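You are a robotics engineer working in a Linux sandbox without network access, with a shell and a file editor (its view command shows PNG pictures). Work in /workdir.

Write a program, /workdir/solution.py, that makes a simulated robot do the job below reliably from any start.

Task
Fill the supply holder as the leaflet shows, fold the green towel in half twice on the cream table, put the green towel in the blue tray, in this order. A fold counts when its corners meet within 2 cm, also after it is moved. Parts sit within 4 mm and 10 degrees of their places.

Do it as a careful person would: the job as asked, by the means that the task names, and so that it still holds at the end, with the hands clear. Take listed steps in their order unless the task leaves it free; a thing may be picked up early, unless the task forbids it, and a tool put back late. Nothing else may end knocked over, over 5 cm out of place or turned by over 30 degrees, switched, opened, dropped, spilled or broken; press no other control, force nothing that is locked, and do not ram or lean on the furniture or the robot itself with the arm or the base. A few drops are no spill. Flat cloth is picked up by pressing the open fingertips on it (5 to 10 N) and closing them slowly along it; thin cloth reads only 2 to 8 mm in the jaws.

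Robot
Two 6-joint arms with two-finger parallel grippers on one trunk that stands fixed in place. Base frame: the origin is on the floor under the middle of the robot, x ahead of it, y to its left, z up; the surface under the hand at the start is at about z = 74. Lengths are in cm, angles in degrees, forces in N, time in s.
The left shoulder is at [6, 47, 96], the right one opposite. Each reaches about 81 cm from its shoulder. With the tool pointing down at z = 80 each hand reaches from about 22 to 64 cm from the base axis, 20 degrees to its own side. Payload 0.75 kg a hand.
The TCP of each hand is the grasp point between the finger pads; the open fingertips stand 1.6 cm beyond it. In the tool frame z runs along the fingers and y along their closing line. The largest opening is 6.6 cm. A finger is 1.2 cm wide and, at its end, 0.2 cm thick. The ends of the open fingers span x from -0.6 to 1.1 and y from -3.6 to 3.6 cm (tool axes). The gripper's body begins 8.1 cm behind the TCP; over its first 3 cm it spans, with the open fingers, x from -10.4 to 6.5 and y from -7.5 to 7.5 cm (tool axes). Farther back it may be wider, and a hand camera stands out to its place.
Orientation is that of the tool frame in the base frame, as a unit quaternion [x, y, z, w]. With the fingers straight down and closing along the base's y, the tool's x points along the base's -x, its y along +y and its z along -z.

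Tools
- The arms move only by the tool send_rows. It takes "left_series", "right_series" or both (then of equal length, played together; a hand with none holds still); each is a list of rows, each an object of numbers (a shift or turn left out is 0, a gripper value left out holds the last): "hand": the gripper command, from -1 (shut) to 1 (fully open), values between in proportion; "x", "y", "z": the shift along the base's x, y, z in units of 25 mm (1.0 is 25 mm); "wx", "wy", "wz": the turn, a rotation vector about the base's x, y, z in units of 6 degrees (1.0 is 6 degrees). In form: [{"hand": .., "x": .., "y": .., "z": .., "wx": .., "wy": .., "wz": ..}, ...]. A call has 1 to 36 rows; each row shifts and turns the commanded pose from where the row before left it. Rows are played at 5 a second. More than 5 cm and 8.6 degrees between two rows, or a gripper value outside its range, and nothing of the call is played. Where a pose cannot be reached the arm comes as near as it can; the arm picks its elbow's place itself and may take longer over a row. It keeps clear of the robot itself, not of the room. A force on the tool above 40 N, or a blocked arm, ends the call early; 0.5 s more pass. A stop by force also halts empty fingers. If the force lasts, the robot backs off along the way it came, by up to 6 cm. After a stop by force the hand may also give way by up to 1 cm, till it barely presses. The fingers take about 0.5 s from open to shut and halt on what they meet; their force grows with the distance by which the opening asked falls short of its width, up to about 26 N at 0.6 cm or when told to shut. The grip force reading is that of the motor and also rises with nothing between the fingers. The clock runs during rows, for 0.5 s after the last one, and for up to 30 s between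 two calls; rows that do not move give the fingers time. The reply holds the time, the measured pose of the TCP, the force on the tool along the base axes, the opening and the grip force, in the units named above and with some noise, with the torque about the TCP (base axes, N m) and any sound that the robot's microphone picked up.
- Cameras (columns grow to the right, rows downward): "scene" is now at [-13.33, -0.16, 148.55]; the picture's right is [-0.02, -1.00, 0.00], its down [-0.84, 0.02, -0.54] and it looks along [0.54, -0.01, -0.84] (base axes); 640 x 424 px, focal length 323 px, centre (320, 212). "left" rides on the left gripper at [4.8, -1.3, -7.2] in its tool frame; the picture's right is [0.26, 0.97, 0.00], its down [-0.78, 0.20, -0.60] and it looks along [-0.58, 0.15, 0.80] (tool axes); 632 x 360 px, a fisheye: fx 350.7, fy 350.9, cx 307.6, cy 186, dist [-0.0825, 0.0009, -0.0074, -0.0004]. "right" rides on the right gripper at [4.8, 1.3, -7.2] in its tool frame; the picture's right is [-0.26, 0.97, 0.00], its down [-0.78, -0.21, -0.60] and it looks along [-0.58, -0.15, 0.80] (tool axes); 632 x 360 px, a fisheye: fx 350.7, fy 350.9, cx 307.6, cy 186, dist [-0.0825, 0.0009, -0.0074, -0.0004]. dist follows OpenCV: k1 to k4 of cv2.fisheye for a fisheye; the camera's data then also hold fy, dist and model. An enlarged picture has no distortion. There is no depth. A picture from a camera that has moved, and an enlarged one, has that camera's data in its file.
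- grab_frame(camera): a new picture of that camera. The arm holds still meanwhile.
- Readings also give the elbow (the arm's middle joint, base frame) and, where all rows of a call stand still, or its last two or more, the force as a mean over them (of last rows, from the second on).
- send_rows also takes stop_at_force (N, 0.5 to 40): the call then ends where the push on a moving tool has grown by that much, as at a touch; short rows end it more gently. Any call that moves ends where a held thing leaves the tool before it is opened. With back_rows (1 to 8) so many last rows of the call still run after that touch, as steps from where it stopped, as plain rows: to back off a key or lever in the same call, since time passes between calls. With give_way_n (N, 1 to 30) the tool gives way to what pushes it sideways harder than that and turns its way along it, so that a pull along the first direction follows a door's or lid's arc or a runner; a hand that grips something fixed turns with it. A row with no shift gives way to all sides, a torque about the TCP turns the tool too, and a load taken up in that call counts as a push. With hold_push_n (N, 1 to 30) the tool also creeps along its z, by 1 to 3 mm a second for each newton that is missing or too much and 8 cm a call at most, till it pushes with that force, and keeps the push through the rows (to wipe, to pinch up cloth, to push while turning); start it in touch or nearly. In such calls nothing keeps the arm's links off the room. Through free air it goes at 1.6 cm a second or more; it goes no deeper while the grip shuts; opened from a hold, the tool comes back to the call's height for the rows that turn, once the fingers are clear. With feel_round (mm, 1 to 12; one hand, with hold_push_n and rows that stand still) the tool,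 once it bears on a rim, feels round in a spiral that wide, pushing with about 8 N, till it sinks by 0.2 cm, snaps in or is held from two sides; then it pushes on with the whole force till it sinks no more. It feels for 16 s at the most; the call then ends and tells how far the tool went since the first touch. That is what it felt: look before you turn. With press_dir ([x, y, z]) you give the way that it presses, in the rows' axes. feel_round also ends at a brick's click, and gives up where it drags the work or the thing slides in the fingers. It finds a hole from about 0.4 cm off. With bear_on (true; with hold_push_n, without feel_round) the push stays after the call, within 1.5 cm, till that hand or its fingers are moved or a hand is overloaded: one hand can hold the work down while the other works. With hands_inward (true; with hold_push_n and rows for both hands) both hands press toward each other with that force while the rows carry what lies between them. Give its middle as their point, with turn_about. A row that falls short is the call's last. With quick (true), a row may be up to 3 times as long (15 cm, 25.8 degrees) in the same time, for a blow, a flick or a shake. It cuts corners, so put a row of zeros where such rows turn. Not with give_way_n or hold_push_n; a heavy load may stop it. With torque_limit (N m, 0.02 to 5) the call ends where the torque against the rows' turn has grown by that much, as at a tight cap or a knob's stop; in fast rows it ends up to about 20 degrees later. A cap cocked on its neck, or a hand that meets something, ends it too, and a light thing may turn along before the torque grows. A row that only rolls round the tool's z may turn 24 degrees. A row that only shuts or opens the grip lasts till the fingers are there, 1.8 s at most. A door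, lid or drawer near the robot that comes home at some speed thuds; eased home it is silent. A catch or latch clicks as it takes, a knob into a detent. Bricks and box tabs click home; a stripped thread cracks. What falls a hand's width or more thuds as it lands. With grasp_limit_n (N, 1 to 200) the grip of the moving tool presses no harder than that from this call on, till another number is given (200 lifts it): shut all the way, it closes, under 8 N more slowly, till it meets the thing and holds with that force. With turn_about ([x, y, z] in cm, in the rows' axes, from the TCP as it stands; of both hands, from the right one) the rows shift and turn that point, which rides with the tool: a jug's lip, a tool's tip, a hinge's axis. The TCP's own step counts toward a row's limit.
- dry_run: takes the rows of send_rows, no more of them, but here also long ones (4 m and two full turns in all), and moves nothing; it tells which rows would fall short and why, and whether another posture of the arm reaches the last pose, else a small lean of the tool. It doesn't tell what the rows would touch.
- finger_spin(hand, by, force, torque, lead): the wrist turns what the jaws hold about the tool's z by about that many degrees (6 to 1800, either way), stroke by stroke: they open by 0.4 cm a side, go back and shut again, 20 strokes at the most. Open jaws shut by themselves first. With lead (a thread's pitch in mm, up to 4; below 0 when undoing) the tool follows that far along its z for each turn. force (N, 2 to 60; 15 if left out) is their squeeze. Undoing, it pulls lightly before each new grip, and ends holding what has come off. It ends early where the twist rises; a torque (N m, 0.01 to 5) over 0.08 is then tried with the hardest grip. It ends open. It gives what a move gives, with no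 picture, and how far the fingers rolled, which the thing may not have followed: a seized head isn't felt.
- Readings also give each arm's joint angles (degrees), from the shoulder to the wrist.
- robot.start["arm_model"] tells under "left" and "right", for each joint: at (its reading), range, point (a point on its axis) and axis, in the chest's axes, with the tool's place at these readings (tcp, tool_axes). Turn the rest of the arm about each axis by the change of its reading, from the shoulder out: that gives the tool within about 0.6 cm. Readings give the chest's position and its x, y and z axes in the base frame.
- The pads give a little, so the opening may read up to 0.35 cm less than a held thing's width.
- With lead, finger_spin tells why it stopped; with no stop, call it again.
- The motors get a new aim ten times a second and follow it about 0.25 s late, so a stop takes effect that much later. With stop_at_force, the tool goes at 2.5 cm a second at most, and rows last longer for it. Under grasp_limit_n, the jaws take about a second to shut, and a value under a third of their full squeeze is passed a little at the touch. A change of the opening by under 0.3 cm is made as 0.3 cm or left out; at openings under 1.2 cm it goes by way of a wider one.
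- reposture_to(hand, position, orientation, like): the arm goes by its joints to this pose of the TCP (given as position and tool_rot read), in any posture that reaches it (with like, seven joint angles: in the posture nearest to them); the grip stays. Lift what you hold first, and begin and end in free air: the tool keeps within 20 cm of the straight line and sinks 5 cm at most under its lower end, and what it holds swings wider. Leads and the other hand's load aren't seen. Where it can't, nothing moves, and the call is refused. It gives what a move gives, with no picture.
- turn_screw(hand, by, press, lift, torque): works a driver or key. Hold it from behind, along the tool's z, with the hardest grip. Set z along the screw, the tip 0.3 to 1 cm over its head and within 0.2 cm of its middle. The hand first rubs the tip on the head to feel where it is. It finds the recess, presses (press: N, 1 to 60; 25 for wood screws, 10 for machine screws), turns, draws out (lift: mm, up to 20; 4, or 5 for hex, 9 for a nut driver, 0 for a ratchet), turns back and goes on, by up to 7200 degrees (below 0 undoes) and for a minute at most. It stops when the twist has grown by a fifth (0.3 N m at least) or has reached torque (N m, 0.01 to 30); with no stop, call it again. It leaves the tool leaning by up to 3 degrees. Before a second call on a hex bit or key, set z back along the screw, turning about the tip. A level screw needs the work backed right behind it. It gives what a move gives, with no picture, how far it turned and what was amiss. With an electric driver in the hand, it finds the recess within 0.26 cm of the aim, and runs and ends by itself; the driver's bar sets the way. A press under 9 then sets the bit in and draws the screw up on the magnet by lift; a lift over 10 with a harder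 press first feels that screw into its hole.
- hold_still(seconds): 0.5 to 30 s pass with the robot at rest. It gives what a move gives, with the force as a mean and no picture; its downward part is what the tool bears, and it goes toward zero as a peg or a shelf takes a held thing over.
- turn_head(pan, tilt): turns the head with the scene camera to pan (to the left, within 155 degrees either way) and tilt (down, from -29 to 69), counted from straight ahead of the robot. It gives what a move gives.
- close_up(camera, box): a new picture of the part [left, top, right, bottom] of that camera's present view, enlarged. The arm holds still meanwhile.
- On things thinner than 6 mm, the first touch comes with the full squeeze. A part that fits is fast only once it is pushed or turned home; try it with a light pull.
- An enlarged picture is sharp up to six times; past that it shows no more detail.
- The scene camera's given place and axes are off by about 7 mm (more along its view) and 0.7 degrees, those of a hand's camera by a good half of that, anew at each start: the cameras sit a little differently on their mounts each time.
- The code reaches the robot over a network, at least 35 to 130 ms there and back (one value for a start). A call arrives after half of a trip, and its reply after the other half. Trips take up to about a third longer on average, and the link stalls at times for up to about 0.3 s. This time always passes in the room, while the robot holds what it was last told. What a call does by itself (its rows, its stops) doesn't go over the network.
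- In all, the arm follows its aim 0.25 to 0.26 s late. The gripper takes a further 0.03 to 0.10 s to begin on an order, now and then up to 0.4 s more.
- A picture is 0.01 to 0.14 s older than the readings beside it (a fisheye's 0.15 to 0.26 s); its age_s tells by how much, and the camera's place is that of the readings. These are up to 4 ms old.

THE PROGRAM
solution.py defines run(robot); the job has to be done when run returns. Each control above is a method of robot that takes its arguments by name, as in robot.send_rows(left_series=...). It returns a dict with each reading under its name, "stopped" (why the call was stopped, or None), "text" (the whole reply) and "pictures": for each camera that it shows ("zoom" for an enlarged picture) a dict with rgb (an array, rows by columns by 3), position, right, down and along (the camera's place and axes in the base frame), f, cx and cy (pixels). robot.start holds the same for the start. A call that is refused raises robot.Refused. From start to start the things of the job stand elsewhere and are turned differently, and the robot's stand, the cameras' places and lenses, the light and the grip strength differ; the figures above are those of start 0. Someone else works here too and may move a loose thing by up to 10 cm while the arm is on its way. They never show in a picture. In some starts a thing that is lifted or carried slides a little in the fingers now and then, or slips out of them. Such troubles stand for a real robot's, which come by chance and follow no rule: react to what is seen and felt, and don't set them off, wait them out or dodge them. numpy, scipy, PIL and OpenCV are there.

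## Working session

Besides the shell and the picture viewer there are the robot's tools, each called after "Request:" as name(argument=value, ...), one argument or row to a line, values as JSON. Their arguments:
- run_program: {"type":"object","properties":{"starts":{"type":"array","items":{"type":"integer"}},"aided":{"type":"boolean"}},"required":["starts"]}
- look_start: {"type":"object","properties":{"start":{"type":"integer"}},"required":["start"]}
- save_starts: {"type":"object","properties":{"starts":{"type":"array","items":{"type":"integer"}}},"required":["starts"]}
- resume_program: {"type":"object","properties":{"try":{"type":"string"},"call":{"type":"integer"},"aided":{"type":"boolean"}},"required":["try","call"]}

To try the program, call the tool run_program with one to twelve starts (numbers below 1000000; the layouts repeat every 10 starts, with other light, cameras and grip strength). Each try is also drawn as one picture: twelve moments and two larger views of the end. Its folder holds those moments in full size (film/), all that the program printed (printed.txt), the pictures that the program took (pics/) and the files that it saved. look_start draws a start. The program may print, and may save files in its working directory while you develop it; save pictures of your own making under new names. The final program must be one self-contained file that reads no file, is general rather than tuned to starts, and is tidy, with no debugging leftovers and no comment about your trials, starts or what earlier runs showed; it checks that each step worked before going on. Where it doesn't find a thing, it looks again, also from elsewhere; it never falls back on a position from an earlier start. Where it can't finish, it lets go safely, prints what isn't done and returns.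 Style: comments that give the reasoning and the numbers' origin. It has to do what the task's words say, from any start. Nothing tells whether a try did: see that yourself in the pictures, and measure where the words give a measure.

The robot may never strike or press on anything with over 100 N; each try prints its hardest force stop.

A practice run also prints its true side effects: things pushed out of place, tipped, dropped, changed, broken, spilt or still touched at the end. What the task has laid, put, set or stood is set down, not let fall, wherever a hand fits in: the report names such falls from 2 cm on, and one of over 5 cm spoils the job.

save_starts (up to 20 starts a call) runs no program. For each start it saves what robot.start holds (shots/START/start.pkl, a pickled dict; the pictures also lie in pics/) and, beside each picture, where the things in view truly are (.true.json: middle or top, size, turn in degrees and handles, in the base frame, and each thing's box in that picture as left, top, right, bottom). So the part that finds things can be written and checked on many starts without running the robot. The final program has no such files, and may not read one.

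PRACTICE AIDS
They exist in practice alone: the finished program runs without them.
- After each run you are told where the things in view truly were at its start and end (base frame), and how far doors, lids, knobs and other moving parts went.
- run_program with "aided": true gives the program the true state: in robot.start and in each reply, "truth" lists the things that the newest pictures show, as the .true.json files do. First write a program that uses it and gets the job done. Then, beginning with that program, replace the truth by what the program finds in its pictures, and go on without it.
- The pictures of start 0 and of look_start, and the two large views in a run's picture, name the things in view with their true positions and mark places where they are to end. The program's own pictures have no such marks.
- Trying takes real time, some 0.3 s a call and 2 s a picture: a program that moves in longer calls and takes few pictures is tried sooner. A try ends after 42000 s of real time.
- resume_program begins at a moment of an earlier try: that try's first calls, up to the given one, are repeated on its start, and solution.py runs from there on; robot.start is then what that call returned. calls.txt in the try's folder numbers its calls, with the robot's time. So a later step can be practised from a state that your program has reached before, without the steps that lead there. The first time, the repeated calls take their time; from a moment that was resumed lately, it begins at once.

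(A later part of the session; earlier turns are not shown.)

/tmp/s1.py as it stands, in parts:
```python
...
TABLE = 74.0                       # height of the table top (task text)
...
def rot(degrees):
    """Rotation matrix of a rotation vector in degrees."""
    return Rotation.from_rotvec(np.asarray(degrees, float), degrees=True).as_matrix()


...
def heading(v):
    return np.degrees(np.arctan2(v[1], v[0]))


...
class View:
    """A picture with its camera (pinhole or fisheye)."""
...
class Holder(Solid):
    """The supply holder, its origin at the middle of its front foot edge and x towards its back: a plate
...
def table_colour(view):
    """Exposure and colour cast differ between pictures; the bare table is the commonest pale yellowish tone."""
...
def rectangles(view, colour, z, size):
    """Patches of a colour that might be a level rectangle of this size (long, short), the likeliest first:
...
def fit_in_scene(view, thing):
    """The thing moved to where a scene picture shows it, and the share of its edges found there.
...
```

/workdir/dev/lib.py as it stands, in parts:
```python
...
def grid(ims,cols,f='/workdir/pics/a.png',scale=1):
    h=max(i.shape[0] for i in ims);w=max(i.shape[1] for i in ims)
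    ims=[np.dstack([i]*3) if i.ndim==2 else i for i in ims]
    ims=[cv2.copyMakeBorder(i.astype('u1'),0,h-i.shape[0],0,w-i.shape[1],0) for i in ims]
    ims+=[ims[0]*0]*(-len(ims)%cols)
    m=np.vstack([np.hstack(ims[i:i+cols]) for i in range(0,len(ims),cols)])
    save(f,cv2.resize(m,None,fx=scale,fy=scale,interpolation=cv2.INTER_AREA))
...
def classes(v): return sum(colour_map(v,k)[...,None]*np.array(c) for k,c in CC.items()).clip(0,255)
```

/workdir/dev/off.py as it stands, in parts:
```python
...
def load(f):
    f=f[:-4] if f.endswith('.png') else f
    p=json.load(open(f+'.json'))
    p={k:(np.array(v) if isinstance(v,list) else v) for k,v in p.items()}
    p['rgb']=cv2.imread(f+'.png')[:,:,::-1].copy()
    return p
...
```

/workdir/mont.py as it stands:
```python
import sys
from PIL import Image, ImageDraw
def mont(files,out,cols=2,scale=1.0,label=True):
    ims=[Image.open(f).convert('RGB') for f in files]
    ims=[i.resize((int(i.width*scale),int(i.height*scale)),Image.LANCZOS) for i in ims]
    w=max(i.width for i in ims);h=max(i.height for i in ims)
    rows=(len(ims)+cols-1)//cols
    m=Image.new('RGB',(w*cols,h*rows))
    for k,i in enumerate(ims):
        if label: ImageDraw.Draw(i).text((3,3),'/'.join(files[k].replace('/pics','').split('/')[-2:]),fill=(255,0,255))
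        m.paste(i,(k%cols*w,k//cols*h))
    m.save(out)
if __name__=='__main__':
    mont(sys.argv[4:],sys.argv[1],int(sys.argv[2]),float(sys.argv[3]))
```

```bash
cd /workdir && cat src/10_geometry.py && cat src/30_calib.py && cat dev/devlib.py && cat dev/exp47.py && cat build.sh && cat dev/lib.py
```

```text
import copy
import itertools

import cv2
import numpy as np
from scipy.optimize import least_squares, linear_sum_assignment
from scipy.spatial.transform import Rotation

TABLE = 74.0                       # height of the table top (task text)
AHEAD, LEFT, UP = np.eye(3)
DOWN = np.diag([-1.0, 1.0, -1.0])  # fingers straight down, closing along y
TIP = 1.6                          # open fingertips beyond the TCP (task text)
FULL = 6.6                         # the largest opening (task text)


class Trouble(Exception):
    """A step did not work and cannot be mended."""


class Setback(Exception):
    """An attempt did not work; the hand is empty and free to try again."""


# ---------------------------------------------------------------- geometry

def rot(degrees):
    """Rotation matrix of a rotation vector in degrees."""
    return Rotation.from_rotvec(np.asarray(degrees, float), degrees=True).as_matrix()


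def rotvec(matrix):
    return Rotation.from_matrix(matrix).as_rotvec(degrees=True)


def unit(v):
    v = np.asarray(v, float)
    return v / (np.linalg.norm(v, axis=-1, keepdims=True) + 1e-12)


def norm(v):
    return np.linalg.norm(v, axis=-1)


def heading(v):
    return np.degrees(np.arctan2(v[1], v[0]))


def at(xy, z):
    """The point(s) xy at height z."""
    xy = np.asarray(xy, float)[..., :2]
    return np.concatenate([xy, np.full(xy.shape[:-1] + (1,), float(z))], axis=-1)


def sample(image, uv, outside=0):
    """Bilinear look-up of an image at an array of pixel places."""
    flat = np.nan_to_num(np.asarray(uv, np.float32).reshape(-1, 2), nan=-9).clip(-9, 30000)
    rows = np.pad(flat, ((0, -len(flat) % 1024), (0, 0))).reshape(-1, 1024, 2)  # remap limits its width
    out = cv2.remap(image, rows, None, cv2.INTER_LINEAR, borderValue=(outside,) * 3)
    return out.reshape((-1,) + image.shape[2:])[:len(flat)].reshape(np.shape(uv)[:-1] + image.shape[2:])


def blur(image, sigma):
    return cv2.GaussianBlur(image.astype(np.float32), (0, 0), sigma)


def disc(radius):
    size = 2 * int(round(radius)) + 1
    return cv2.getStructuringElement(cv2.MORPH_ELLIPSE, (size, size))


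class View:
    """A picture with its camera (pinhole or fisheye)."""

    def __init__(self, picture):
        self.rgb = np.ascontiguousarray(picture["rgb"], np.uint8)
        self.pos = np.array(picture["position"], float)
        u, _, vt = np.linalg.svd(np.column_stack([picture[k] for k in ("right", "down", "along")]))
        self.axes = u @ vt
        self.focal = np.array([picture["f"], picture.get("fy", picture["f"])], float)
        self.centre = np.array([picture["cx"], picture["cy"]], float)
        self.size = np.array(self.rgb.shape[1::-1])
        self.dist = np.array(picture["dist"], float) if picture.get("model") == "fisheye" else None
        self.maps = {}  # colour maps, made when first needed

    def _bend(self, angle):
        return angle * (1 + sum(k * angle ** (2 * i + 2) for i, k in enumerate(self.dist)))

    def project(self, points):
        c = (np.asarray(points, float) - self.pos) @ self.axes
        if self.dist is None:
            return self.centre + self.focal * c[..., :2] / np.maximum(c[..., 2:], 1e-3)
        r = norm(c[..., :2])[..., None] + 1e-9
        angle = np.minimum(np.arctan2(r, c[..., 2:]), 1.3)  # the lens model folds back beyond this
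        return self.centre + self.focal * c[..., :2] * self._bend(angle) / r

    def rays(self, uv):
        m = (np.asarray(uv, float) - self.centre) / self.focal
        if self.dist is None:
            return unit(at(m, 1)) @ self.axes.T
        r = norm(m)[..., None] + 1e-9
        angles = np.linspace(0, 1.3, 400)
        angle = np.interp(r, self._bend(angles), angles)
        return np.concatenate([m / r * np.sin(angle), np.cos(angle)], axis=-1) @ self.axes.T

    def on_plane(self, uv, z):
        """Where the pixels' rays meet the level plane at height z."""
        d = self.rays(uv)
        return self.pos + d * (z - self.pos[2]) / np.minimum(d[..., 2:], -1e-3)

    def inside(self, uv, margin=0):
        return np.all((uv >= margin) & (uv <= self.size - 1 - margin), axis=-1)

    def moved(self, change, pivot):
        """This view with its camera turned about pivot (change[:3], degrees) and shifted (change[3:])."""
        view, turn = copy.copy(self), rot(change[:3])
        view.axes = turn @ self.axes
        view.pos = pivot + turn @ (self.pos - pivot) + change[3:]
        return view


class Plan:
    """A square grid over a level rectangle, for looking at the table straight from above."""

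    def __init__(self, low, high, cell, z):
        self.low, self.cell, self.z = np.array(low, float)[:2], cell, z
        self.shape = tuple(np.ceil((np.array(high)[:2] - self.low) / cell).astype(int))[::-1]
        self.points = self.place(np.dstack(np.meshgrid(np.arange(self.shape[1]), np.arange(self.shape[0]))))

    def place(self, ij):
        return at(self.low + np.asarray(ij) * self.cell, self.z)

    def index(self, points):
        return (np.asarray(points)[..., :2] - self.low) / self.cell

    def draw(self, view, image):
        return sample(image, view.project(self.points))

# ---------------------------------------------------------------- where the hands truly are

def greenness(rgb):
    """How far green exceeds both other colours: about 0.16 on the towel's checks, 0 on table and tray."""
    c = blur(rgb, 0.7)
    return np.clip((c[..., 1] - np.maximum(c[..., 0], c[..., 2])) / (c.sum(2) + 30), 0, 1)


def finger_mask(arm, view, margin=9):
    """The pixels of a hand picture that the fingers or the lens's dark corners may hide."""
    mask = np.zeros(view.rgb.shape[:2], np.uint8)
    for rings in finger_rings(arm.width):
        uv = view.project(view.tcp + rings @ view.tool.T)
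        for near, far in zip(uv, uv[1:]):
            cv2.fillConvexPoly(mask, cv2.convexHull(np.vstack([near, far]).astype(np.int32)), 1)
    pixels = np.dstack(np.meshgrid(np.arange(view.size[0]), np.arange(view.size[1])))
    return cv2.dilate(mask | (norm(pixels - view.centre) > 312), disc(margin))


def find_mount(arm, views):
    """The hand camera's true less given place, from where the open fingertips show; None if they don't.

    The views have different backgrounds, so only the black fingers are dark in all of them.
    """
    view = views[-1]
    tips = view.tcp + np.array([[0.6, s * (arm.width / 2 + 0.06), TIP] for s in (-1, 1)]) @ view.tool.T
    value, seen = np.max([blur(v.rgb, 1.0).max(2) for v in views], axis=0), []
    for tip, side in zip(tips, (-1, 1)):
        expected = view.project(tip)
        u, v = view.project(tip + view.tool @ [0.0, side * 0.9, -2.6]).astype(int)  # well inside that finger
        dark = (value < 1.4 * np.percentile(value[v - 15:v + 16, u - 15:u + 16], 40) + 20).astype(np.uint8)
        labels = cv2.connectedComponents(dark & cv2.dilate(cv2.morphologyEx(dark, cv2.MORPH_OPEN, disc(4)), disc(4)))[1]
        finger = np.bincount(labels[v - 15:v + 16, u - 15:u + 16].ravel(), minlength=2)[1:].argmax() + 1
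        pixels = np.argwhere(labels == finger)[:, ::-1]
        pixels = pixels[norm(pixels - expected) < 55]
        if len(pixels) < 100:
            return None
        outward = unit(view.project(tip + view.tool @ [0.1, -side * 0.04, 0]) - expected)
        seen.append(pixels[np.argsort(pixels @ outward)[-3:]].mean(0))
    fit = least_squares(lambda d: (view.project(tips - view.tool @ d) - seen).ravel(), np.zeros(3))
    return fit.x if np.abs(fit.fun).max() < 3 and norm(fit.x) < 1.8 else None


def match_towel(view, mask, plan, pattern, span):
    """Move a hand camera till its picture of the flat towel matches pattern (greenness on plan).

    All turns up to span degrees are tried, since the checks repeat. Returns (correlation, change).
    """
    uv = np.dstack(np.meshgrid(np.arange(6, view.size[0] - 6, 4), np.arange(4, view.size[1] - 4, 4))).reshape(-1, 2)
    uv = uv[(mask[uv[:, 1], uv[:, 0]] == 0) & (view.rays(uv)[:, 2] < -0.55)]
    rays, green, tcp = view.rays(uv), greenness(view.rgb), view.tcp

    def standard(values):
        return (values - values.mean(-1, keepdims=True)) / (values.std(-1, keepdims=True) + 1e-6)

    def hits(change, every):
        turn = rot(change[:3])
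        origin, d = tcp + turn @ (view.pos - tcp) + change[3:], rays[::every] @ turn.T
        return plan.index(origin + d * (plan.z - origin[2]) / d[:, 2:])

    def refine(change, reference, seen, every):
        def misfit(x):
            return standard(sample(reference, hits(x, every))) - seen

        def slopes(x):  # wide differences: the look-up resolves 1/32 pixel only
            return np.column_stack([(misfit(x + e) - misfit(x - e)) / (2 * e.max())
                                    for e in np.diag([0.1] * 3 + [0.03] * 3)])
        fit = least_squares(misfit, change, slopes, loss="soft_l1", f_scale=0.5, max_nfev=25, x_scale=[3] * 3 + [1] * 3)
        return 1 - np.mean(fit.fun ** 2) / 2, fit.x

    coarse, seen = blur(pattern, 0.35 / plan.cell), standard(sample(blur(green, 4), uv[::5]))
    shifts = np.array(list(itertools.product(np.arange(-2, 2.1), repeat=2)))
    candidates = []
    for turn in itertools.product(np.arange(-span, span + 0.1, 2), repeat=3):
        scores = standard(sample(coarse, hits(np.r_[turn, 0, 0, 0], 5) + shifts[:, None] / plan.cell)) @ seen
        candidates.append((scores.max(), np.r_[turn, shifts[scores.argmax()], 0]))
    candidates.sort(key=lambda c: -c[0])
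    _, best = max((refine(c, coarse, seen, 5) for _, c in candidates[:8]), key=lambda c: c[0])
    return refine(best, blur(pattern, 0.1 / plan.cell), standard(sample(blur(green, 1), uv)), 1)


def sight_towel(arm, towel):
    """Learn the arm's error here from a hand picture of the flat towel. False if the towel doesn't match."""
    view = arm.look()
    check_unmoved(arm.rig, towel.view, towel.outline, "green", "towel")
    score, change = match_towel(view, finger_mask(arm, view), towel.plan, towel.pattern, 3 if arm.sightings else 9)
    if score > 0.8:
        arm.correct(change)
    log('sight',arm.side,round(score,2),change) #DEV
    return score > 0.8


def first_sighting(arm, towel):
    """Find the hand camera's mount and then the arm's error, over the middle of the flat towel."""
    views = []
    for ahead, aside in ((-7, 2), (-10, 5), (-10, 12), (-5, 8), (-12, 0)):
        arm.go(arm.reachable(towel.middle + [ahead, arm.sign * aside, 0], 14, DOWN), speed=17, opening=FULL)
        if arm.mount is None:
            views.append(arm.look())
            arm.mount = find_mount(arm, views) if len(views) > 1 else None
            log('mount',arm.side,len(views),arm.mount) #DEV
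        if arm.mount is not None and sight_towel(arm, towel):
            return
    if not sight_towel(arm, towel):
        raise Setback(f"the {arm.side} hand's camera does not recognise the towel")


def sight_thing(arm, view, thing, span, others=()):
    """Learn the arm's error here, up to about span cm, from a fixed thing's edges in a hand picture."""
    mask = finger_mask(arm, view)
    start = rough_shift(view, thing, span, others, mask)
    spread = np.array([1.5, 1.5, 1.5, 0.5, 0.5, 0.4]) * span
    change, share = align(view, thing, spread, (12, 8, 5, 3, 2, 2), view.tcp, start, others, mask)
    log(' thing',type(thing).__name__,change,round(share,2),len(seen_edges(view,thing,others,mask)[0])) #DEV
    keep(view,[thing.moved(change,view.tcp)]+list(others[-1:]),others[:-1],mask) #DEV
    if share > 0.4:
        arm.correct(-change)
    return share > 0.4


def check_unmoved(rig, before, points, colour, name):
    """Someone else may have moved the thing round these points since the scene picture before was taken.
    Its colour then shows where there was none; a hand that is now in the way only hides some of it."""
    plan = Plan(points.min(0) - 2.5, points.max(0) + 2.5, 0.2, TABLE)
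    now = rig.zoom(block(plan.points[0, 0], plan.points[-1, -1]))
    was = cv2.dilate(plan.draw(before, colour_map(before, colour)), disc(2)) > 0.1
    new = (plan.draw(now, colour_map(now, colour)) > 0.7) & ~was & before.inside(before.project(plan.points))
    log('  new',name,round(new.sum()*plan.cell**2,1)) #DEV
    if new.sum() * plan.cell ** 2 > 8:
        raise Setback(f"the {name} has been moved")

# ---- dev helpers
import pickle as _pickle
LOG=open('log.txt','w')
np.set_printoptions(precision=2,suppress=True,linewidth=200)
import time as _time
_T0=_time.time()
def log(*a): print(f'[{_time.time()-_T0:.0f}]',*a,file=LOG,flush=True)
def truth(rig,name):
    for t in rig.state.get('truth',[]):
        if t['name']==name: return t
def st(arm):
    p,R=arm.pose()
    return f"{arm.side} t={arm.rig.state['t']} p={p} w={rotvec(R@DOWN.T)} F={arm.reading('force')} width={arm.width} gf={arm.reading('gripper_force')}"
def fold_err(rig):
    t=truth(rig,'green towel');c=np.array(t['own_corners']);return f"L {c[3]-c[0]} R {c[2]-c[1]} open {t['lies_open']} top {t['top_z']}"
def tipof(a):
    p,R=a.pose(); return p+TIP*R[:,2]
_K=[0]
def keep(view,things,others=(),mask=None):
    im=view.rgb.copy()
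    if mask is not None: im[mask>0]=im[mask>0]//2+np.uint8([40,0,0])
    for t in things:
        for a in seen_edges(view,t,others,mask)[1]: cv2.circle(im,(int(a[0]*16),int(a[1]*16)),11,(0,255,255),-1,cv2.LINE_AA,4)
    _K[0]+=1; cv2.imwrite(f'k{_K[0]:03d}.jpg',im[:,:,::-1])
def tpart(rig,name):
    t=next((t for t in rig.state.get('truth',[]) if all(w in t['name'] for w in name.split())),None)
    return t and (t['centre'],t['tilt'])
def tfoot(rig,part):
    t=next((t for t in rig.state.get('truth',[]) if all(w in t['name'] for w in part.name.split())),None)
    return t and (np.array(t['centre'])-[0,0,part.height/2+74.8],t['tilt'])

def cs(rig,shot=None):
    if shot is not None: rig.zoom(shot+block([-17,-22,0],[17,22,5]))
    t=truth(rig,'green towel')
    if not t: return 'no truth'
    c=np.array(t['own_corners']);return f"{(c[0]).round(1).tolist()}+{(c[1:]-c[0]).round(1).tolist()} max {norm(c[:,None]-c[None]).max():.1f} top {t['top_z']}"
def keept(t):
    im=t.plan.draw(t.view,t.view.rgb)[90:-90,90:-90].copy()
    for a in t.plan.index(t.outline[::3])-90: im[int(np.clip(a[1],0,im.shape[0]-1)),int(np.clip(a[0],0,im.shape[1]-1))]=(255,0,0)
    _K[0]+=1; cv2.imwrite(f'k{_K[0]:03d}.jpg',np.rot90(im.transpose(1,0,2),2)[:,:,::-1])

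def snap(rig,name,p,r=12):
    v=rig.zoom(p+block([-r,-r,0],[r,r,3])); _K[0]+=1; cv2.imwrite(f'k{_K[0]:03d}.jpg',v.rgb[:,:,::-1]); log('SNAP',name,_K[0],cs(rig),round(rig.right.width,2),tipof(rig.right))
def savecal(rig,**k):
    _pickle.dump(dict(k,arms=[{n:getattr(a,n,None) for n in ('sightings','weights','mount','model')} for a in (rig.left,rig.right)],err=rig.scene_error,frame={n:(v if n!='rgb' else None) for n,v in rig.frame.__dict__.items()}),open('cal.pkl','wb'))
def loadcal(robot):
    import base64
    c=_pickle.loads(base64.b64decode(CAL)); st0=dict(robot.start); st0['arm_model']={s:d['model'] for s,d in zip(('left','right'),c['arms'])}
    class R: start=st0
    rig=Rig(R); rig.robot=robot
    for a,d in zip((rig.left,rig.right),c['arms']): a.__dict__.update(d)
    rig.scene_error=c['err']; rig.frame=View.__new__(View); rig.frame.__dict__.update(c['frame'])
    return rig,c
def corners(rig):
    t=truth(rig,'green towel'); return np.array(t['own_corners']) if t else np.zeros((4,3))
SKIP_FILL=False
def shot(arm,name):
    v=arm.view(arm.rig.call("grab_frame",camera=arm.side)["pictures"][arm.side]); _K[0]+=1
    im=v.rgb[:,:,::-1].copy(); cv2.putText(im,f'{name} {arm.width:.2f}',(200,20),0,.6,(255,0,255),2); cv2.imwrite(f'k{_K[0]:03d}.jpg',im); log('SHOT',name,_K[0],arm.width,tipof(arm),cs(arm.rig))
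def saveview(a,name):
    v=a.view(a.rig.call('grab_frame',camera=a.side)['pictures'][a.side]); _pickle.dump({k:x for k,x in v.__dict__.items() if k!='maps'},open(f'{name}_{a.side}.pkl','wb'))
def draw(robot,**k):
    rng=np.random.default_rng(int(abs(robot.start['left_position'][0]*1e4+robot.start['pictures']['scene']['rgb'].sum())))
    return {n:v[rng.integers(len(v))] for n,v in k.items()}
def pat(rig,spots,z=1.0):
    arm=rig.right; pack=look_for(rig,find_towel,'towel'); c=pack.corners
    for a,b in spots:
        p=c[1]+a*AHEAD+b*unit(c[0]-c[1]); R=tool(90)
        arm.go(tips(p,9,R),tips(p,4,R),speed=17,opening=0.3); arm.go(tips(p,z,R),speed=5); log('  pat',tipof(arm),arm.reading('force')); arm.go(tips(p,7,R),speed=12)
    rig.park(); snap(rig,'PATTED',pack.middle)
def after(*a): pass
def cloth_only():
    global SKIP_FILL; SKIP_FILL=True
    def cal(s):
        first_sighting(s.arm,look_for(s.rig,find_towel,'towel')); s.rig.park()
    Filler.calibrate=cal
def rel(rig):
    t=truth(rig,'blue tray'); c=corners(rig)
    return (c[0]-t['centre'])[:2] if t else None

REC=[]
def record(arm,name,**k):
    v=arm.view(arm.rig.call("grab_frame",camera=arm.side)["pictures"][arm.side])
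    REC.append(dict(k,name=name,P=dict(P),width=arm.width,corners=corners(arm.rig),view={n:x for n,x in v.__dict__.items() if n!='maps'}))
    _pickle.dump(REC,open('rec.pkl','wb')); log('REC',name,len(REC)-1,arm.width,cs(arm.rig))
def before(self): pass

SCN=[]
def scene(rig,name,v):
    SCN.append(dict(name=name,corners=corners(rig),tip=tipof(rig.right),view={n:x for n,x in v.__dict__.items() if n!='maps'})); _pickle.dump(SCN,open('scn.pkl','wb'))
_run=run
def transfer(self):
    arm = self.rig.right
    self.find(TOWEL_SIZE / 2, "folded twice")
    savecal(self.rig,edge=self.near-2)
    overview = self.rig.zoom(OVERVIEW)
    tray = look_for(self.rig, find_tray, "the tray", overview).levelled()
    way, side = tray.axes.T[:2]
    def pose(xy, z, yaw, lean=0):
        return arm.reachable(xy, z, rot([0, 0, heading(way)]) @ rot([0, -lean, 0]) @ tool(yaw))
    T5=P['mode']=='T5'
    spot=tray.world([3,4,0] if T5 else [-5, -5, 0])
    for z in (14, 7):
        arm.go(pose(spot, z, 0 if T5 else 90), speed=17)
        sight_thing(arm, arm.look(), tray, 1.2)
    arm.go(pose(spot, 16, 0 if T5 else 90), ([32, -38, 98], DOWN), speed=17)
    pack = self.find(TOWEL_SIZE / 2, "folded twice")
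    ahead, left = pack.axes.T[:2]
    log('TRAY',tray.pos,truth(self.rig,'blue tray'))
    def tap(p,axes,force=6):
        floor=0.4
        arm.go(tips(p,floor+3.5,axes),speed=12,opening=0); arm.go(tips(p,floor+1.4,axes),speed=6)
        self.press([arm], hold_push_n=force, bear_on=True); log('   pat',tipof(arm)-p); record(arm,'pat')
        arm.go(tips(p,floor+3.5,axes),speed=12)
    if T5:
        end=pack.edge(pack.corners[0]+3*ahead-P['d5']*left,-ahead)
        arm.go(tips(end+[3,-10,0],14,tool(60)),speed=17)
        self.sweep(pack,end,ahead,tool(heading(ahead)+90),5.5,0.5,0.7)
        s=arm.pose()[0]
        def ps(xy,z,yaw,roll): return arm.reachable(xy,z,rot([0,0,yaw])@rot([roll,0,0])@tool(90))
        y0=heading(ahead); y1=heading(way)-90; R=P['roll']
        self.carry({arm:[ps(s+[0.5,-1,0],5,y0,8),ps(s+[2,-4,0],12,y0,0.6*R)]}); snap(self.rig,'LIFT',s+[3,-8,0],16)
        self.carry({arm:[ps(s+[3,-8,0],24,y0,R)]}); record(arm,'hung'); snap(self.rig,'HUNG',s+[3,-8,10],16)
        lay=[(-8,-6,25,1),(-8,-6,20,1),(-4,-1,16,.8),(0.5,3,11,.6),(4.5,5.3,6,.33),(7,6.2,2,0)]
        lay=[ps(tray.world([a,b,0]),z,y1,k*R) for a,b,z,k in lay]
        self.carry({arm:[ps((s+lay[0][0])/2+[4,-3,0],26,(y0+y1)/2,R)]+lay[:2]}); snap(self.rig,'TOUCH',tray.pos+[0,0,6],16)
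        self.carry({arm:lay[2:4]}); snap(self.rig,'HALF',tray.pos+[0,0,3],16)
        self.carry({arm:lay[4:5]}); self.carry({arm:lay[5:]},speed=8); snap(self.rig,'DOWN',tray.pos,16)
        F=self.let_out(-side,0.37,8,8); record(arm,'lifted')
        for o in (2.2,3.8): tap(F+o*side+0.5*way,lay[-1][1])
    else:
        end = pack.edge(pack.corners[0] + P['d'] * ahead, left)
        self.sweep(pack, end, -left, arm.reachable(end, 0, tool(heading(ahead)))[1], P['pin'], 0.5, P['wind'])
        start = arm.pose()[0]
        lay = [(9.5, 22, 15), (9, 17, 20), (4.5, 11.5, 25), (-1, 7, 25), (-7.5, 3.8, 10), (-9.2, 2, 0)]
        lay = [pose(tray.pos + x * way + (P['d'] - 6.8) * side, z, 90, lean) for x, z, lean in lay]
        self.carry({arm: [pose(start, 7, 0), pose(start - 5 * LEFT, 22, 0)]})
        record(arm,'hung')
        self.carry({arm: [pose((start + lay[0][0]) / 2, 24, 45, 10)] + lay[:2]})
        self.carry({arm: lay[2:5]})
        self.carry({arm: lay[5:]}, speed=8)
        F=self.let_out(way, 0.37, 8, 8); log('  F',tray.local(F))
        record(arm,'lifted'); F=F-0.8*side; R=lay[-1][1]
        if P['mode']=='pats':
            for o in (1.8,3.2,4.4): tap(F-o*way,R)
        else:
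            p=F-0.2*way
            arm.go(tips(p,3.9,R),speed=12,opening=0); arm.go(tips(p,1.8,R),speed=6)
            self.press([arm], hold_push_n=4, bear_on=True); record(arm,'pat')
            self.press([arm], [{"hand": hand_value(w), **row(np.r_[0, 0, 0, -0.2 * way])} for w in np.linspace(0.8, 6.4, 9)] + [{}] * 2,hold_push_n=4, bear_on=True)
            log('   spread',tipof(arm)-p,arm.width,arm.reading('force'),self.rig.state['stopped']); record(arm,'spread')
    tcp,R=arm.pose(); arm.go((tcp+6*UP,R),speed=12); record(arm,'patted')
    arm.go(pose(tray.pos, 16, 0 if T5 else 90), speed=17)
    self.rig.park()
    snap(self.rig,'END',tray.pos)
Folder.transfer=transfer
def run(robot):
    global P; cloth_only()
    P=draw(robot,mode=['pats','spread','T5'],roll=[25,40],d5=[3.3],gx=[6.0],xs=[0.],slack=[2.0],short=[3.6],pin2=[5.3],wind2=[0.3],thick2=[0.11],pat=[1.8],d=[2.4],pin=[6.25],wind=[1.5]); log('VAR',{k:P[k] for k in('mode','roll')})
    _run(robot)
#!/bin/bash
# build.sh final | [CAL=file.pkl] build.sh [extra dev files...]: concatenates the sources into solution.py
cd /workdir
if [ "$1" = final ]; then cat src/*.py | python3 -c "
import sys
ded=None
for l in sys.stdin:
    ind=len(l)-len(l.lstrip())
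    if l.rstrip().endswith('#DEV'):
        if l.split('#DEV')[0].rstrip().endswith(':'): ded=ind
        continue
    if ded is not None and l.strip() and ind>ded: l=l[4:]
    else: ded=None
    sys.stdout.write(l)" > solution.py
else cat src/*.py dev/devlib.py "$@" > solution.py; fi
if [ -n "$CAL" ]; then echo "CAL='$(base64 -w0 $CAL)'" >> solution.py; fi
python3 -c "import ast;ast.parse(open('solution.py').read())"
import sys,glob,pickle,json,time
sys.path.insert(0,'/workdir/dev')
from off import load,save
for _f in sorted(glob.glob('/workdir/src/[1-8]*.py')): exec(compile(open(_f).read(),_f,'exec'))
np.set_printoptions(precision=2,suppress=True,linewidth=200)
def mkview(d):
    v=View.__new__(View); v.__dict__.update(d); v.maps={}; return v
def grid(ims,cols,f='/workdir/pics/a.png',scale=1):
    h=max(i.shape[0] for i in ims);w=max(i.shape[1] for i in ims)
    ims=[np.dstack([i]*3) if i.ndim==2 else i for i in ims]
    ims=[cv2.copyMakeBorder(i.astype('u1'),0,h-i.shape[0],0,w-i.shape[1],0) for i in ims]
    ims+=[ims[0]*0]*(-len(ims)%cols)
    m=np.vstack([np.hstack(ims[i:i+cols]) for i in range(0,len(ims),cols)])
    save(f,cv2.resize(m,None,fx=scale,fy=scale,interpolation=cv2.INTER_AREA))
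def dots(im,uv,col=(0,255,255),r=0.7):
    for a in np.asarray(uv).reshape(-1,2):
        if np.all(np.abs(a)<5000): cv2.circle(im,(int(a[0]*16),int(a[1]*16)),int(r*16),col,-1,cv2.LINE_AA,4)
    return im
CC=dict(cream=(120,110,60),white=(255,255,255),wood=(200,90,200),green=(0,255,0),blue=(0,80,255),red=(255,0,0),yellow=(255,255,0),orange=(255,140,0))
def classes(v): return sum(colour_map(v,k)[...,None]*np.array(c) for k,c in CC.items()).clip(0,255)
```

```bash
cd /workdir && cat src/15_things.py; ls runs/078_start308 runs/078_start308/pics; cat runs/078_start308/log.txt
```

```text
# ---------------------------------------------------------------- shapes of the things

class Solid:
    """A rigid thing with a pose; subclasses give its shape in its own axes."""

    def __init__(self, pos, axes=np.eye(3)):
        self.pos, self.axes = np.array(pos, float), axes

    def local(self, points):
        return (points - self.pos) @ self.axes

    def world(self, points):
        return self.pos + np.asarray(points, float) @ self.axes.T

    def posed(self, pos, axes):
        thing = copy.copy(self)
        thing.pos, thing.axes = np.array(pos, float), axes
        return thing

    def moved(self, change, pivot):
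        turn = rot(change[:3])
        return self.posed(pivot + turn @ (self.pos - pivot) + change[3:], turn @ self.axes)

    def levelled(self):
        """The thing flat on the table, with the same heading."""
        return self.posed(at(self.pos, TABLE), rot([0, 0, heading(self.axes[:, 0])]))

    def distance(self, points):
        """Signed distance of points from the surface (a lower bound off the corners)."""
        return self.gap(self.local(points))


def box_gap(points, low, high):
    return np.maximum(np.subtract(low, points), points - high).max(-1)


def line(a, b, step=0.3):
    """Points along an edge, ends left out, each with the edge's direction."""
    a, b = np.array(a, float), np.array(b, float)
    count = max(int(norm(b - a) / step), 1)
    points = a + (np.arange(count)[:, None] + 0.5) / count * (b - a)
    return np.hstack([points, np.tile(unit(b - a), (count, 1))])


def ring(centre, radius, step=0.25):
    a = np.linspace(0, 2 * np.pi, max(int(2 * np.pi * radius / step), 8), endpoint=False)
    out, along = np.c_[np.cos(a), np.sin(a), 0 * a], np.c_[-np.sin(a), np.cos(a), 0 * a]
    return np.hstack([np.array(centre) + radius * out, along])


def flanks(foot, lower, upper, eye):
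    """The two outlines, seen from eye, of an upright cone between the rings lower and upper (height, radius)."""
    (z0, r0), (z1, r1) = lower, upper
    towards = eye - at(foot, 0)
    slope = (r1 - r0) / (z1 - z0)
    cosine = (r0 + slope * (towards[2] - z0)) / max(norm(towards[:2]), 1e-6)
    if abs(cosine) >= 1:
        return []
    ways = [rot([0, 0, s * np.degrees(np.arccos(cosine))]) @ unit(at(towards, 0)) for s in (-1, 1)]
    return [line(at(foot, z0) + r0 * way, at(foot, z1) + r1 * way, 0.2) for way in ways]


class Part(Solid):
    """A round part, its origin in the middle of its foot. Its profile runs from the foot's rim up and then
    in over the top, as (height, radius, colour of the band that ends there)."""

    def __init__(self, name, colour, profile):
        super().__init__(np.zeros(3))
        self.name, self.colour, self.profile = name, colour, profile
        self.height, self.radius = max(p[0] for p in profile), max(p[1] for p in profile)
        self.top_radius = max(p[1] for p in profile if p[0] == self.height)
        self.bands = [(a[:2], b[:2], b[2]) for a, b in zip(profile, profile[1:])]

    def gap(self, points):
        side = [p for a, b, _ in self.bands if b[0] > a[0] for p in (a, b)]
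        z = points[..., 2]
        radius = np.interp(z, [p[0] for p in side], [p[1] for p in side])
        return np.maximum(norm(points[..., :2]) - radius, np.maximum(-z, z - self.height))

    def edges(self, eye):
        found = [ring([0, 0, z], r) for z, r, _ in self.profile if r > 0]
        return np.vstack(found + [e for a, b, _ in self.bands if b[0] > a[0] for e in flanks([0, 0], a, b, eye)])

    def patches(self):
        """Sample points of the surface with their normals, areas and colours."""
        out = []
        for (z0, r0), (z1, r1), colour in self.bands:
            length = np.hypot(z1 - z0, r1 - r0)
            rings = int(np.ceil(length / 0.9)) if colour else 0
            for t in (np.arange(rings) + 0.5) / max(rings, 1):
                z, r = z0 + t * (z1 - z0), r0 + t * (r1 - r0)
                for way in ring([0, 0, 0], 1, 0.6)[:, :3]:
                    normal = (way * (z1 - z0) - UP * (r1 - r0)) / length
                    out.append((way * r + UP * z, normal, r * length / rings, colour))
        return [np.array(column) for column in zip(*out)]


def spool(colour):
    return Part(f"{colour} spool", colour, [(0, 2.2, None), (3.0, 2.2, colour), (3.0, 1.11, colour),
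                                            (3.0, 0.69, "white"), (3.0, 0, None)])


# The supplies in the order of the leaflet's steps; sizes as measured in close pictures.
PARTS = [spool("red"), spool("black"), spool("green"),
         Part("glue bottle", "orange", [(0, 1.45, None), (1.5, 1.5, None), (3.94, 1.5, "orange"), (4.58, 1.5, None),
                                        (5.37, 0.8, "white"), (6.06, 0.8, "orange"), (7.8, 0.19, "orange"),
                                        (7.8, 0, None)]),
         Part("grease pot", "yellow", [(0, 2.07, None), (2.36, 2.14, "black"), (3.3, 2.15, "yellow"), (3.3, 0, "yellow")]),
         Part("fuse jar", "blue", [(0, 1.71, None), (3.22, 1.78, None), (4.2, 1.8, "blue"), (4.2, 0, "blue")])]


class Holder(Solid):
    """The supply holder, its origin at the middle of its front foot edge and x towards its back: a plate
    with a raised rail of three pockets in front and three pegs behind (measured in close pictures)."""

    WIDTH, DEPTH, FLOOR = 20.93, 12.0, 0.8
    RAIL_DEPTH, RAIL_TOP = 5.8, 1.95
    POCKETS = [(2.92, 7.25, 1.62), (2.92, 0, 1.88), (2.92, -7.25, 2.23)]   # x, y, radius; left to right
    PEGS = [(9.25, 7.25, 0.5), (9.25, 0, 0.5), (9.25, -7.25, 0.5)]
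    PEG_TOP, PEG_TAPER = 4.21, 0.6

    def gap(self, points):
        half, z = self.WIDTH / 2, points[..., 2]
        plate = box_gap(points, [0, -half, 0], [self.DEPTH, half, self.FLOOR])
        rail = box_gap(points, [0, -half, 0], [self.RAIL_DEPTH, half, self.RAIL_TOP])
        for x, y, r in self.POCKETS:
            rail = np.maximum(rail, r - norm(points[..., :2] - [x, y]))
        pegs = [np.maximum(norm(points[..., :2] - [x, y]) - r, z - self.PEG_TOP) for x, y, r in self.PEGS]
        return np.min([plate, rail] + pegs, axis=0)

    def edges(self, eye):
        half, back, rail, floor, top = self.WIDTH / 2, self.DEPTH, self.RAIL_DEPTH, self.FLOOR, self.RAIL_TOP
        found = [line([x, -half, z], [x, half, z]) for x, z in ((0, 0), (0, top), (rail, top), (back, floor))]
        for y in (-half, half):
            found += [line([x0, y, z], [x1, y, z]) for x0, x1, z in ((0, rail, top), (rail, back, floor), (0, back, 0))]
        for x, y, r in self.POCKETS:
            found += [ring([x, y, top], r), ring([x, y, floor], r)]
        for x, y, r in self.PEGS:
            found += flanks([x, y], (floor, r), (self.PEG_TOP - self.PEG_TAPER, r), eye) + [ring([x, y, floor], r)]
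        return np.vstack(found)


class Tray(Solid):
    """The blue tray, its origin in the middle of its foot and x along its length."""

    HALF, HEIGHT, WALL, FLOOR = np.array([13.0, 10.0]), 3.5, 0.3, 0.4

    def gap(self, points):
        hollow = box_gap(points, at(self.WALL - self.HALF, self.FLOOR), at(self.HALF - self.WALL, 99))
        return np.maximum(box_gap(points, at(-self.HALF, 0), at(self.HALF, self.HEIGHT)), -hollow)

    def edges(self, eye):
        corners = self.HALF * [[1, 1], [1, -1], [-1, -1], [-1, 1], [1, 1]]
        return np.vstack([line(at(a, z), at(b, z), 0.5) for a, b in zip(corners, corners[1:]) for z in (0, self.HEIGHT)])


# ---------------------------------------------------------------- seeing

# Hue (degrees), saturation and brightness (table = 1) of each colour, once the picture is balanced on the table.
COLOURS = {"red": ((-25, 10), (0.42, 2), (0.2, 9)), "orange": ((15, 34), (0.6, 2), (0.3, 9)),
           "yellow": ((38, 58), (0.56, 2), (0.4, 9)), "green": ((100, 170), (0.3, 2), (0.12, 9)),
           "blue": ((198, 238), (0.33, 2), (0.15, 9)), "wood": ((17, 38), (0.4, 0.7), (0.25, 1.0)),
           "black": ((-99, 999), (-1, 0.5), (-1, 0.42)), "white": ((-99, 999), (-1, 0.19), (0.6, 9)),
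           "cream": ((28, 62), (0.15, 0.37), (0.55, 1.5))}
CREAM, PAPER = np.array([1.0, 0.93, 0.75]), np.array([1.1, 1.05, 0.96])   # table and leaflet in the same light


def table_colour(view):
    """Exposure and colour cast differ between pictures; the bare table is the commonest pale yellowish tone."""
    uv = np.dstack(np.meshgrid(np.arange(0, view.size[0], 4), np.arange(0, view.size[1], 4)))
    rgb = view.rgb[::4, ::4].astype(np.float32)
    hue, saturation, value = cv2.cvtColor(rgb, cv2.COLOR_RGB2HSV).transpose(2, 0, 1)
    pale = (hue > 25) & (hue < 70) & (saturation > 0.14) & (saturation < 0.42) & (value > 50)
    pale &= view.rays(uv)[..., 2] < -0.6   # flatter rays meet the leaflet or the wall
    if pale.sum() < 60:
        return 160 * CREAM
    return np.median(rgb[pale & (value >= np.percentile(value[pale], 30))], axis=0)


def colour_map(view, name):
    """For each pixel, from 0 to 1, how well it has that colour."""
    if name not in view.maps:
        if "hsv" not in view.maps:
            balanced = blur(view.rgb, 0.7) * (CREAM / view.maps.get("table", table_colour(view)))
            view.maps["hsv"] = cv2.cvtColor(balanced.astype(np.float32), cv2.COLOR_RGB2HSV)
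            view.maps["hsv"][..., 0] = (view.maps["hsv"][..., 0] + 60) % 360 - 60
        low, high = np.array(COLOURS[name], np.float32).T
        hsv = view.maps["hsv"]
        view.maps[name] = np.clip(0.5 + np.minimum(hsv - low, high - hsv) / np.float32([6, 0.1, 0.15]), 0, 1).prod(2)
    return view.maps[name]


def part_scores(view, part, feet, mask=None):
    """How well the picture shows the part, turned as it is now, with its foot at each of the places feet.

    1 is a full match of its colours with none of its main colour round about; mask marks hidden pixels.
    """
    points, normals, areas, colours = part.patches()
    points, normals = feet[:, None] + points @ part.axes.T, normals @ part.axes.T
    weights = areas * np.clip((unit(view.pos - points) * normals).sum(2) - 0.15, 0, None)
    uv = view.project(points)
    whole = weights.sum(1)
    weights = weights * view.inside(uv) * (1 if mask is None else 1 - sample(mask, uv))
    match = np.zeros(weights.shape)
    for colour in set(colours):
        match[:, colours == colour] = sample(colour_map(view, colour), uv[:, colours == colour])
    score = np.ones(len(feet))
    for colour in set(colours):  # each colour has to be there, however small its area; a hidden one tells nothing
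        own = colours == colour
        score *= ((weights * match)[:, own].sum(1) + 0.007 * whole) / (weights[:, own].sum(1) + 0.01 * whole)
    halo = ring([0, 0, part.height], part.top_radius + 0.6, 0.8)[:, :3] @ part.axes.T
    outward, halo = unit(halo - halo.mean(0)), feet[:, None] + halo
    uv = view.project(halo)
    beyond = ((unit(view.pos - halo) * outward).sum(2) < 0) * view.inside(uv) * (1 if mask is None else 1 - sample(mask, uv))
    spill = (sample(colour_map(view, part.colour), uv) * beyond).sum(1) / (beyond.sum(1) + 0.5)
    return score ** (1 / len(set(colours))) * (1 - spill) * (weights.sum(1) > 0.5 * whole)


def best_foot(view, part, feet, mask=None):
    """The best of these places for the part, refined between them, and its score."""
    scores = part_scores(view, part, feet, mask)
    fine = feet[np.argsort(scores)[-6:], None] + at(list(itertools.product(np.arange(-0.3, 0.31, 0.15), repeat=2)), 0)
    scores = part_scores(view, part, fine.reshape(-1, 3), mask)
    return fine.reshape(-1, 3)[scores.argmax()], scores.max()


def edge_offsets(image, uv, normals, reach):
    """How far along its normal the nearest clear step of colour lies from each pixel; NaN where there is none."""
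    steps = np.arange(-reach - 1, reach + 1.01, 0.5)
    across = uv[:, None] + steps[:, None] * normals[:, None]
    along = normals[:, None, ::-1] * [1, -1]
    profile = np.mean([sample(image, across + k * along) for k in (-1.5, 0, 1.5)], axis=0)
    slope, steps = norm(profile[:, 2:] - profile[:, :-2]), steps[1:-1]
    best, rows = np.argmax((slope * np.exp(-0.5 * (steps / reach) ** 2))[:, 1:-1], 1) + 1, np.arange(len(uv))
    a, b, c = (slope[rows, best + k] for k in (-1, 0, 1))
    offsets = steps[best] + 0.25 * np.clip((a - c) / (a - 2 * b + c - 1e-9), -1, 1)
    return np.where((b > 3.5) & (b >= a) & (b >= c), offsets, np.nan)


def seen_edges(view, thing, others=(), mask=None):
    """The thing's edge points that nothing hides in this picture: places, pixels, and the edges' normals there."""
    edges = thing.edges(thing.local(view.pos))
    points, tangents = thing.world(edges[:, :3]), edges[:, 3:] @ thing.axes.T
    uv = view.project(points)
    sight = points[:, None] + unit(view.pos - points)[:, None] * np.geomspace(0.12, 11, 22)[:, None]
    clear = view.inside(uv, 5) & (thing.distance(sight).min(1) > -0.02)
    for other in others:
        clear &= other.distance(sight).min(1) > 0.15
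    if mask is not None:
        clear &= sample(mask, uv) == 0
    along = unit(view.project(points + 0.01 * tangents) - uv)
    return points[clear], uv[clear], along[clear, ::-1] * [1, -1]


def align(view, thing, spread, reaches, pivot=None, start=None, others=(), mask=None):
    """Turn (about pivot) and shift a thing till its edges lie on the picture's.

    spread is how far each of the six may be expected to be off, reaches are the search widths in pixels.
    Returns the change and the share of the visible edge points that found an edge within 1.2 pixels.
    """
    pivot = thing.pos if pivot is None else pivot
    change, share = np.zeros(6) if start is None else np.array(start, float), 0.0
    image, prior = blur(view.rgb, 0.7), np.diag(1 / np.maximum(spread, 1e-3) ** 2)
    for reach in reaches:
        points, uv, normals = seen_edges(view, thing.moved(change, pivot), others, mask)
        if len(points) < 20:
            return change, 0.0
        offsets = edge_offsets(image, uv, normals, reach)
        found = np.isfinite(offsets)
        arms = points - pivot - change[3:]
        moves = [np.cross(np.radians(e), arms) for e in np.eye(3)] + list(np.eye(3))
        slopes = np.column_stack([((view.project(points + 0.01 * m) - uv) * normals).sum(1) * 100 for m in moves])[found]
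        step, offsets = np.zeros(6), offsets[found]
        for _ in range(6):  # Cauchy weights; neighbouring points err alike, so each counts for a tenth
            weights = 0.1 / ((0.2 * reach) ** 2 + (offsets - slopes @ step) ** 2)
            step = np.linalg.solve((slopes.T * weights) @ slopes + prior, (slopes.T * weights) @ offsets - prior @ change)
        change = change + step
        share = np.sum(np.abs(offsets - slopes @ step) < 1.2) / len(points)
    return change, share


def rough_shift(view, thing, span, others=(), mask=None):
    """The level shift, up to span cm, that lays most of the thing's edges on steps in the picture."""
    points, _, normals = seen_edges(view, thing, others, mask)
    shifts = at(list(itertools.product(np.arange(-span, span + 0.01, 0.2), repeat=2)), 0)
    uv, image = view.project(points + shifts[:, None]), blur(view.rgb, 1.5)
    steps = np.minimum(norm(sample(image, uv + 2 * normals) - sample(image, uv - 2 * normals)), 25)
    steps = np.where(view.inside(uv, 4) & (True if mask is None else sample(mask, uv) == 0), steps, 8)
    return np.r_[0, 0, 0, shifts[steps.sum(1).argmax()]]


def blobs(mask, close=0, least=1):
    """Outer contours of a mask's patches, the largest first."""
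    mask = cv2.morphologyEx(mask.astype(np.uint8), cv2.MORPH_CLOSE, disc(close))
    contours = cv2.findContours(mask, cv2.RETR_EXTERNAL, cv2.CHAIN_APPROX_NONE)[0]
    return sorted((c[:, 0] for c in contours if cv2.contourArea(c) >= least), key=lambda c: -cv2.contourArea(c))


def filled(contour, shape):
    return cv2.fillPoly(np.zeros(shape[:2], np.uint8), [np.round(contour).astype(np.int32)], 1)
runs/078_start308:
calls.txt
film
film.png
log.txt
pics
printed.txt
solution.py

runs/078_start308/pics:
000_left.json
000_left.png
000_right.json
000_right.png
000_scene.json
000_scene.png
005_scene.json
005_scene.png
006_zoom.json
006_zoom.png
007_zoom.json
007_zoom.png
011_scene.json
011_scene.png
012_zoom.json
012_zoom.png
013_zoom.json
013_zoom.png
017_scene.json
017_scene.png
018_zoom.json
018_zoom.png
019_zoom.json
019_zoom.png
023_scene.json
023_scene.png
024_zoom.json
024_zoom.png
025_zoom.json
025_zoom.png
[0] VAR {'mode': 'T5', 'roll': 40}
[57] TROUBLE cannot find the holder
```

```bash
cd /workdir && cat dev/off.py | head -30; ls shots | wc -l; ls dev | tr '\n' ' '; python3 mont.py pics/a.png 2 0.8 runs/078_start308/pics/006_zoom.png runs/078_start308/pics/007_zoom.png runs/078_start308/pics/013_zoom.png runs/078_start308/pics/025_zoom.png
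```

```text
import numpy as np, cv2, json, pickle
from scipy.spatial.transform import Rotation as Rot
from scipy.optimize import least_squares
np.set_printoptions(precision=2,suppress=True,linewidth=200)
def load(f):
    f=f[:-4] if f.endswith('.png') else f
    p=json.load(open(f+'.json'))
    p={k:(np.array(v) if isinstance(v,list) else v) for k,v in p.items()}
    p['rgb']=cv2.imread(f+'.png')[:,:,::-1].copy()
    return p
def save(f,rgb): cv2.imwrite(f,np.ascontiguousarray(rgb[:,:,::-1]))
20
005_start0.pkl 005_start13.pkl 005_start25.pkl base0.py cloth_070.py cloth_NL.py cloth_T1.py cs.sh devlib.py devlib_old.py exp1.py exp10.py exp11.py exp12.py exp13.py exp14.py exp15.py exp16.py exp17.py exp18.py exp19.py exp2.py exp20.py exp21.py exp22.py exp23.py exp24.py exp25.py exp26.py exp27.py exp28.py exp29.py exp3.py exp30.py exp31.py exp32.py exp33.py exp34.py exp35.py exp36.py exp37.py exp38.py exp39.py exp4.py exp40.py exp41.py exp42.py exp43.py exp44.py exp45.py exp46.py exp47.py exp5.py exp6.py exp7.py exp8.py exp9.py fit_holder.py fit_holder2.py fit_parts.py fs.sh ik.py jfit.py joints.py l1.sh last.sh lib.py mk.sh mock.py off.py recm.py recm2.py shape.py show.sh t3.py t_f2.py t_mount.py t_moved.py t_parts.py t_pin.py t_pinch.py t_pl.py t_survey.py t_sw.py towel_align.py 
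```

View /workdir/pics/a.png

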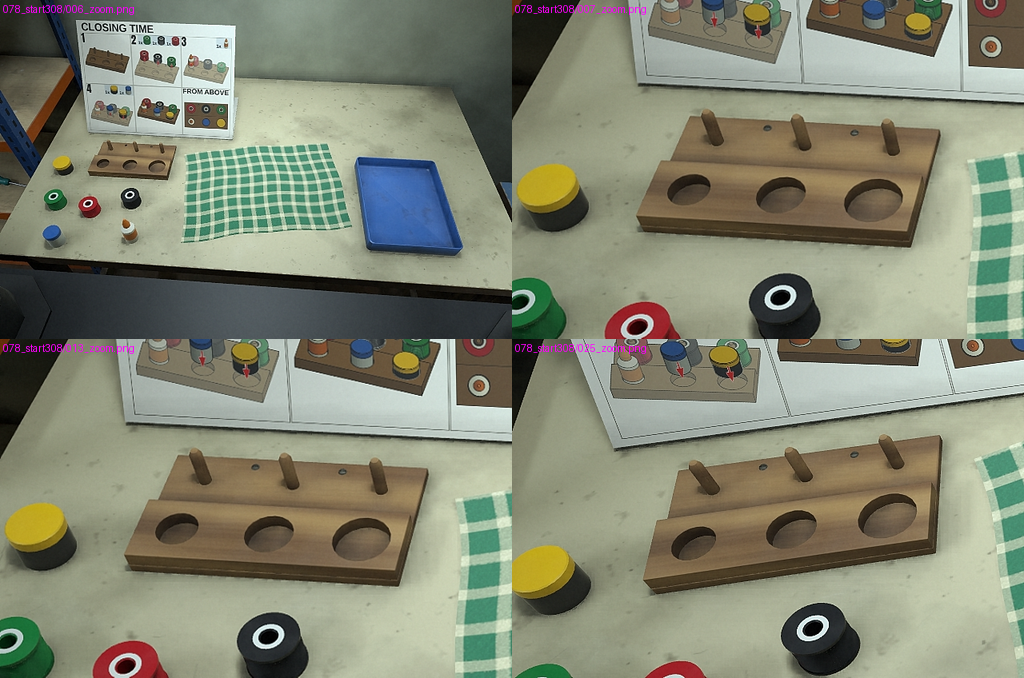

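```bash
cd /workdir && cat > dev/t_h308.py <<'E'
exec(open('/workdir/dev/lib.py').read())
ims=[]
for n in ('007','013','019','025'):
    view=View(load(f'runs/078_start308/pics/{n}_zoom'))
    size=[Holder.WIDTH,Holder.DEPTH]
    r=rectangles(view,'wood',TABLE+1,size); print(n,table_colour(view),[(m,heading(a[:,0])) for m,a in r])
    for middle,axes in r[:1]:
        for way in [axes@rot([0,0,t]) for t in (90,-90)]:
            h,s=fit_in_scene(view,Holder(middle-way[:,0]*size[1]/2,way)); print(h.pos,heading(h.axes[:,0]),s)
    ims+=[view.rgb,classes(view)]
grid(ims,4,scale=0.5)
E
python3 dev/t_h308.py; cat dev/t_survey.py
```

```text
007 [138. 128. 101.] []
013 [139. 129. 101.] []
019 [141. 131. 105.] []
025 [142. 130.  99.] []
exec(open('/workdir/dev/lib.py').read())
class R:
    def zoom(self,p,margin=0): return self.z
for d in sorted(glob.glob('runs/025_*')):
    if '116' in d: continue
    r=R(); o=View(load(d+'/pics/005_scene')); r.z=View(load(d+'/pics/006_zoom'))
    h=find_holder(r,o); r.z=View(load(d+'/pics/007_zoom')); t=find_tray(r,o); r.z=View(load(d+'/pics/008_zoom')); l=find_leaflet(r,o)
    print(d[-3:],h.pos,t.pos,end=' -> '); h,t=level_scene(r,h,t,o.pos)
    print(r.scene_error,h.pos,t.pos,l and ([v[1] for v in l[0].values()],l[1].pos,round(l[1].half)))
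```

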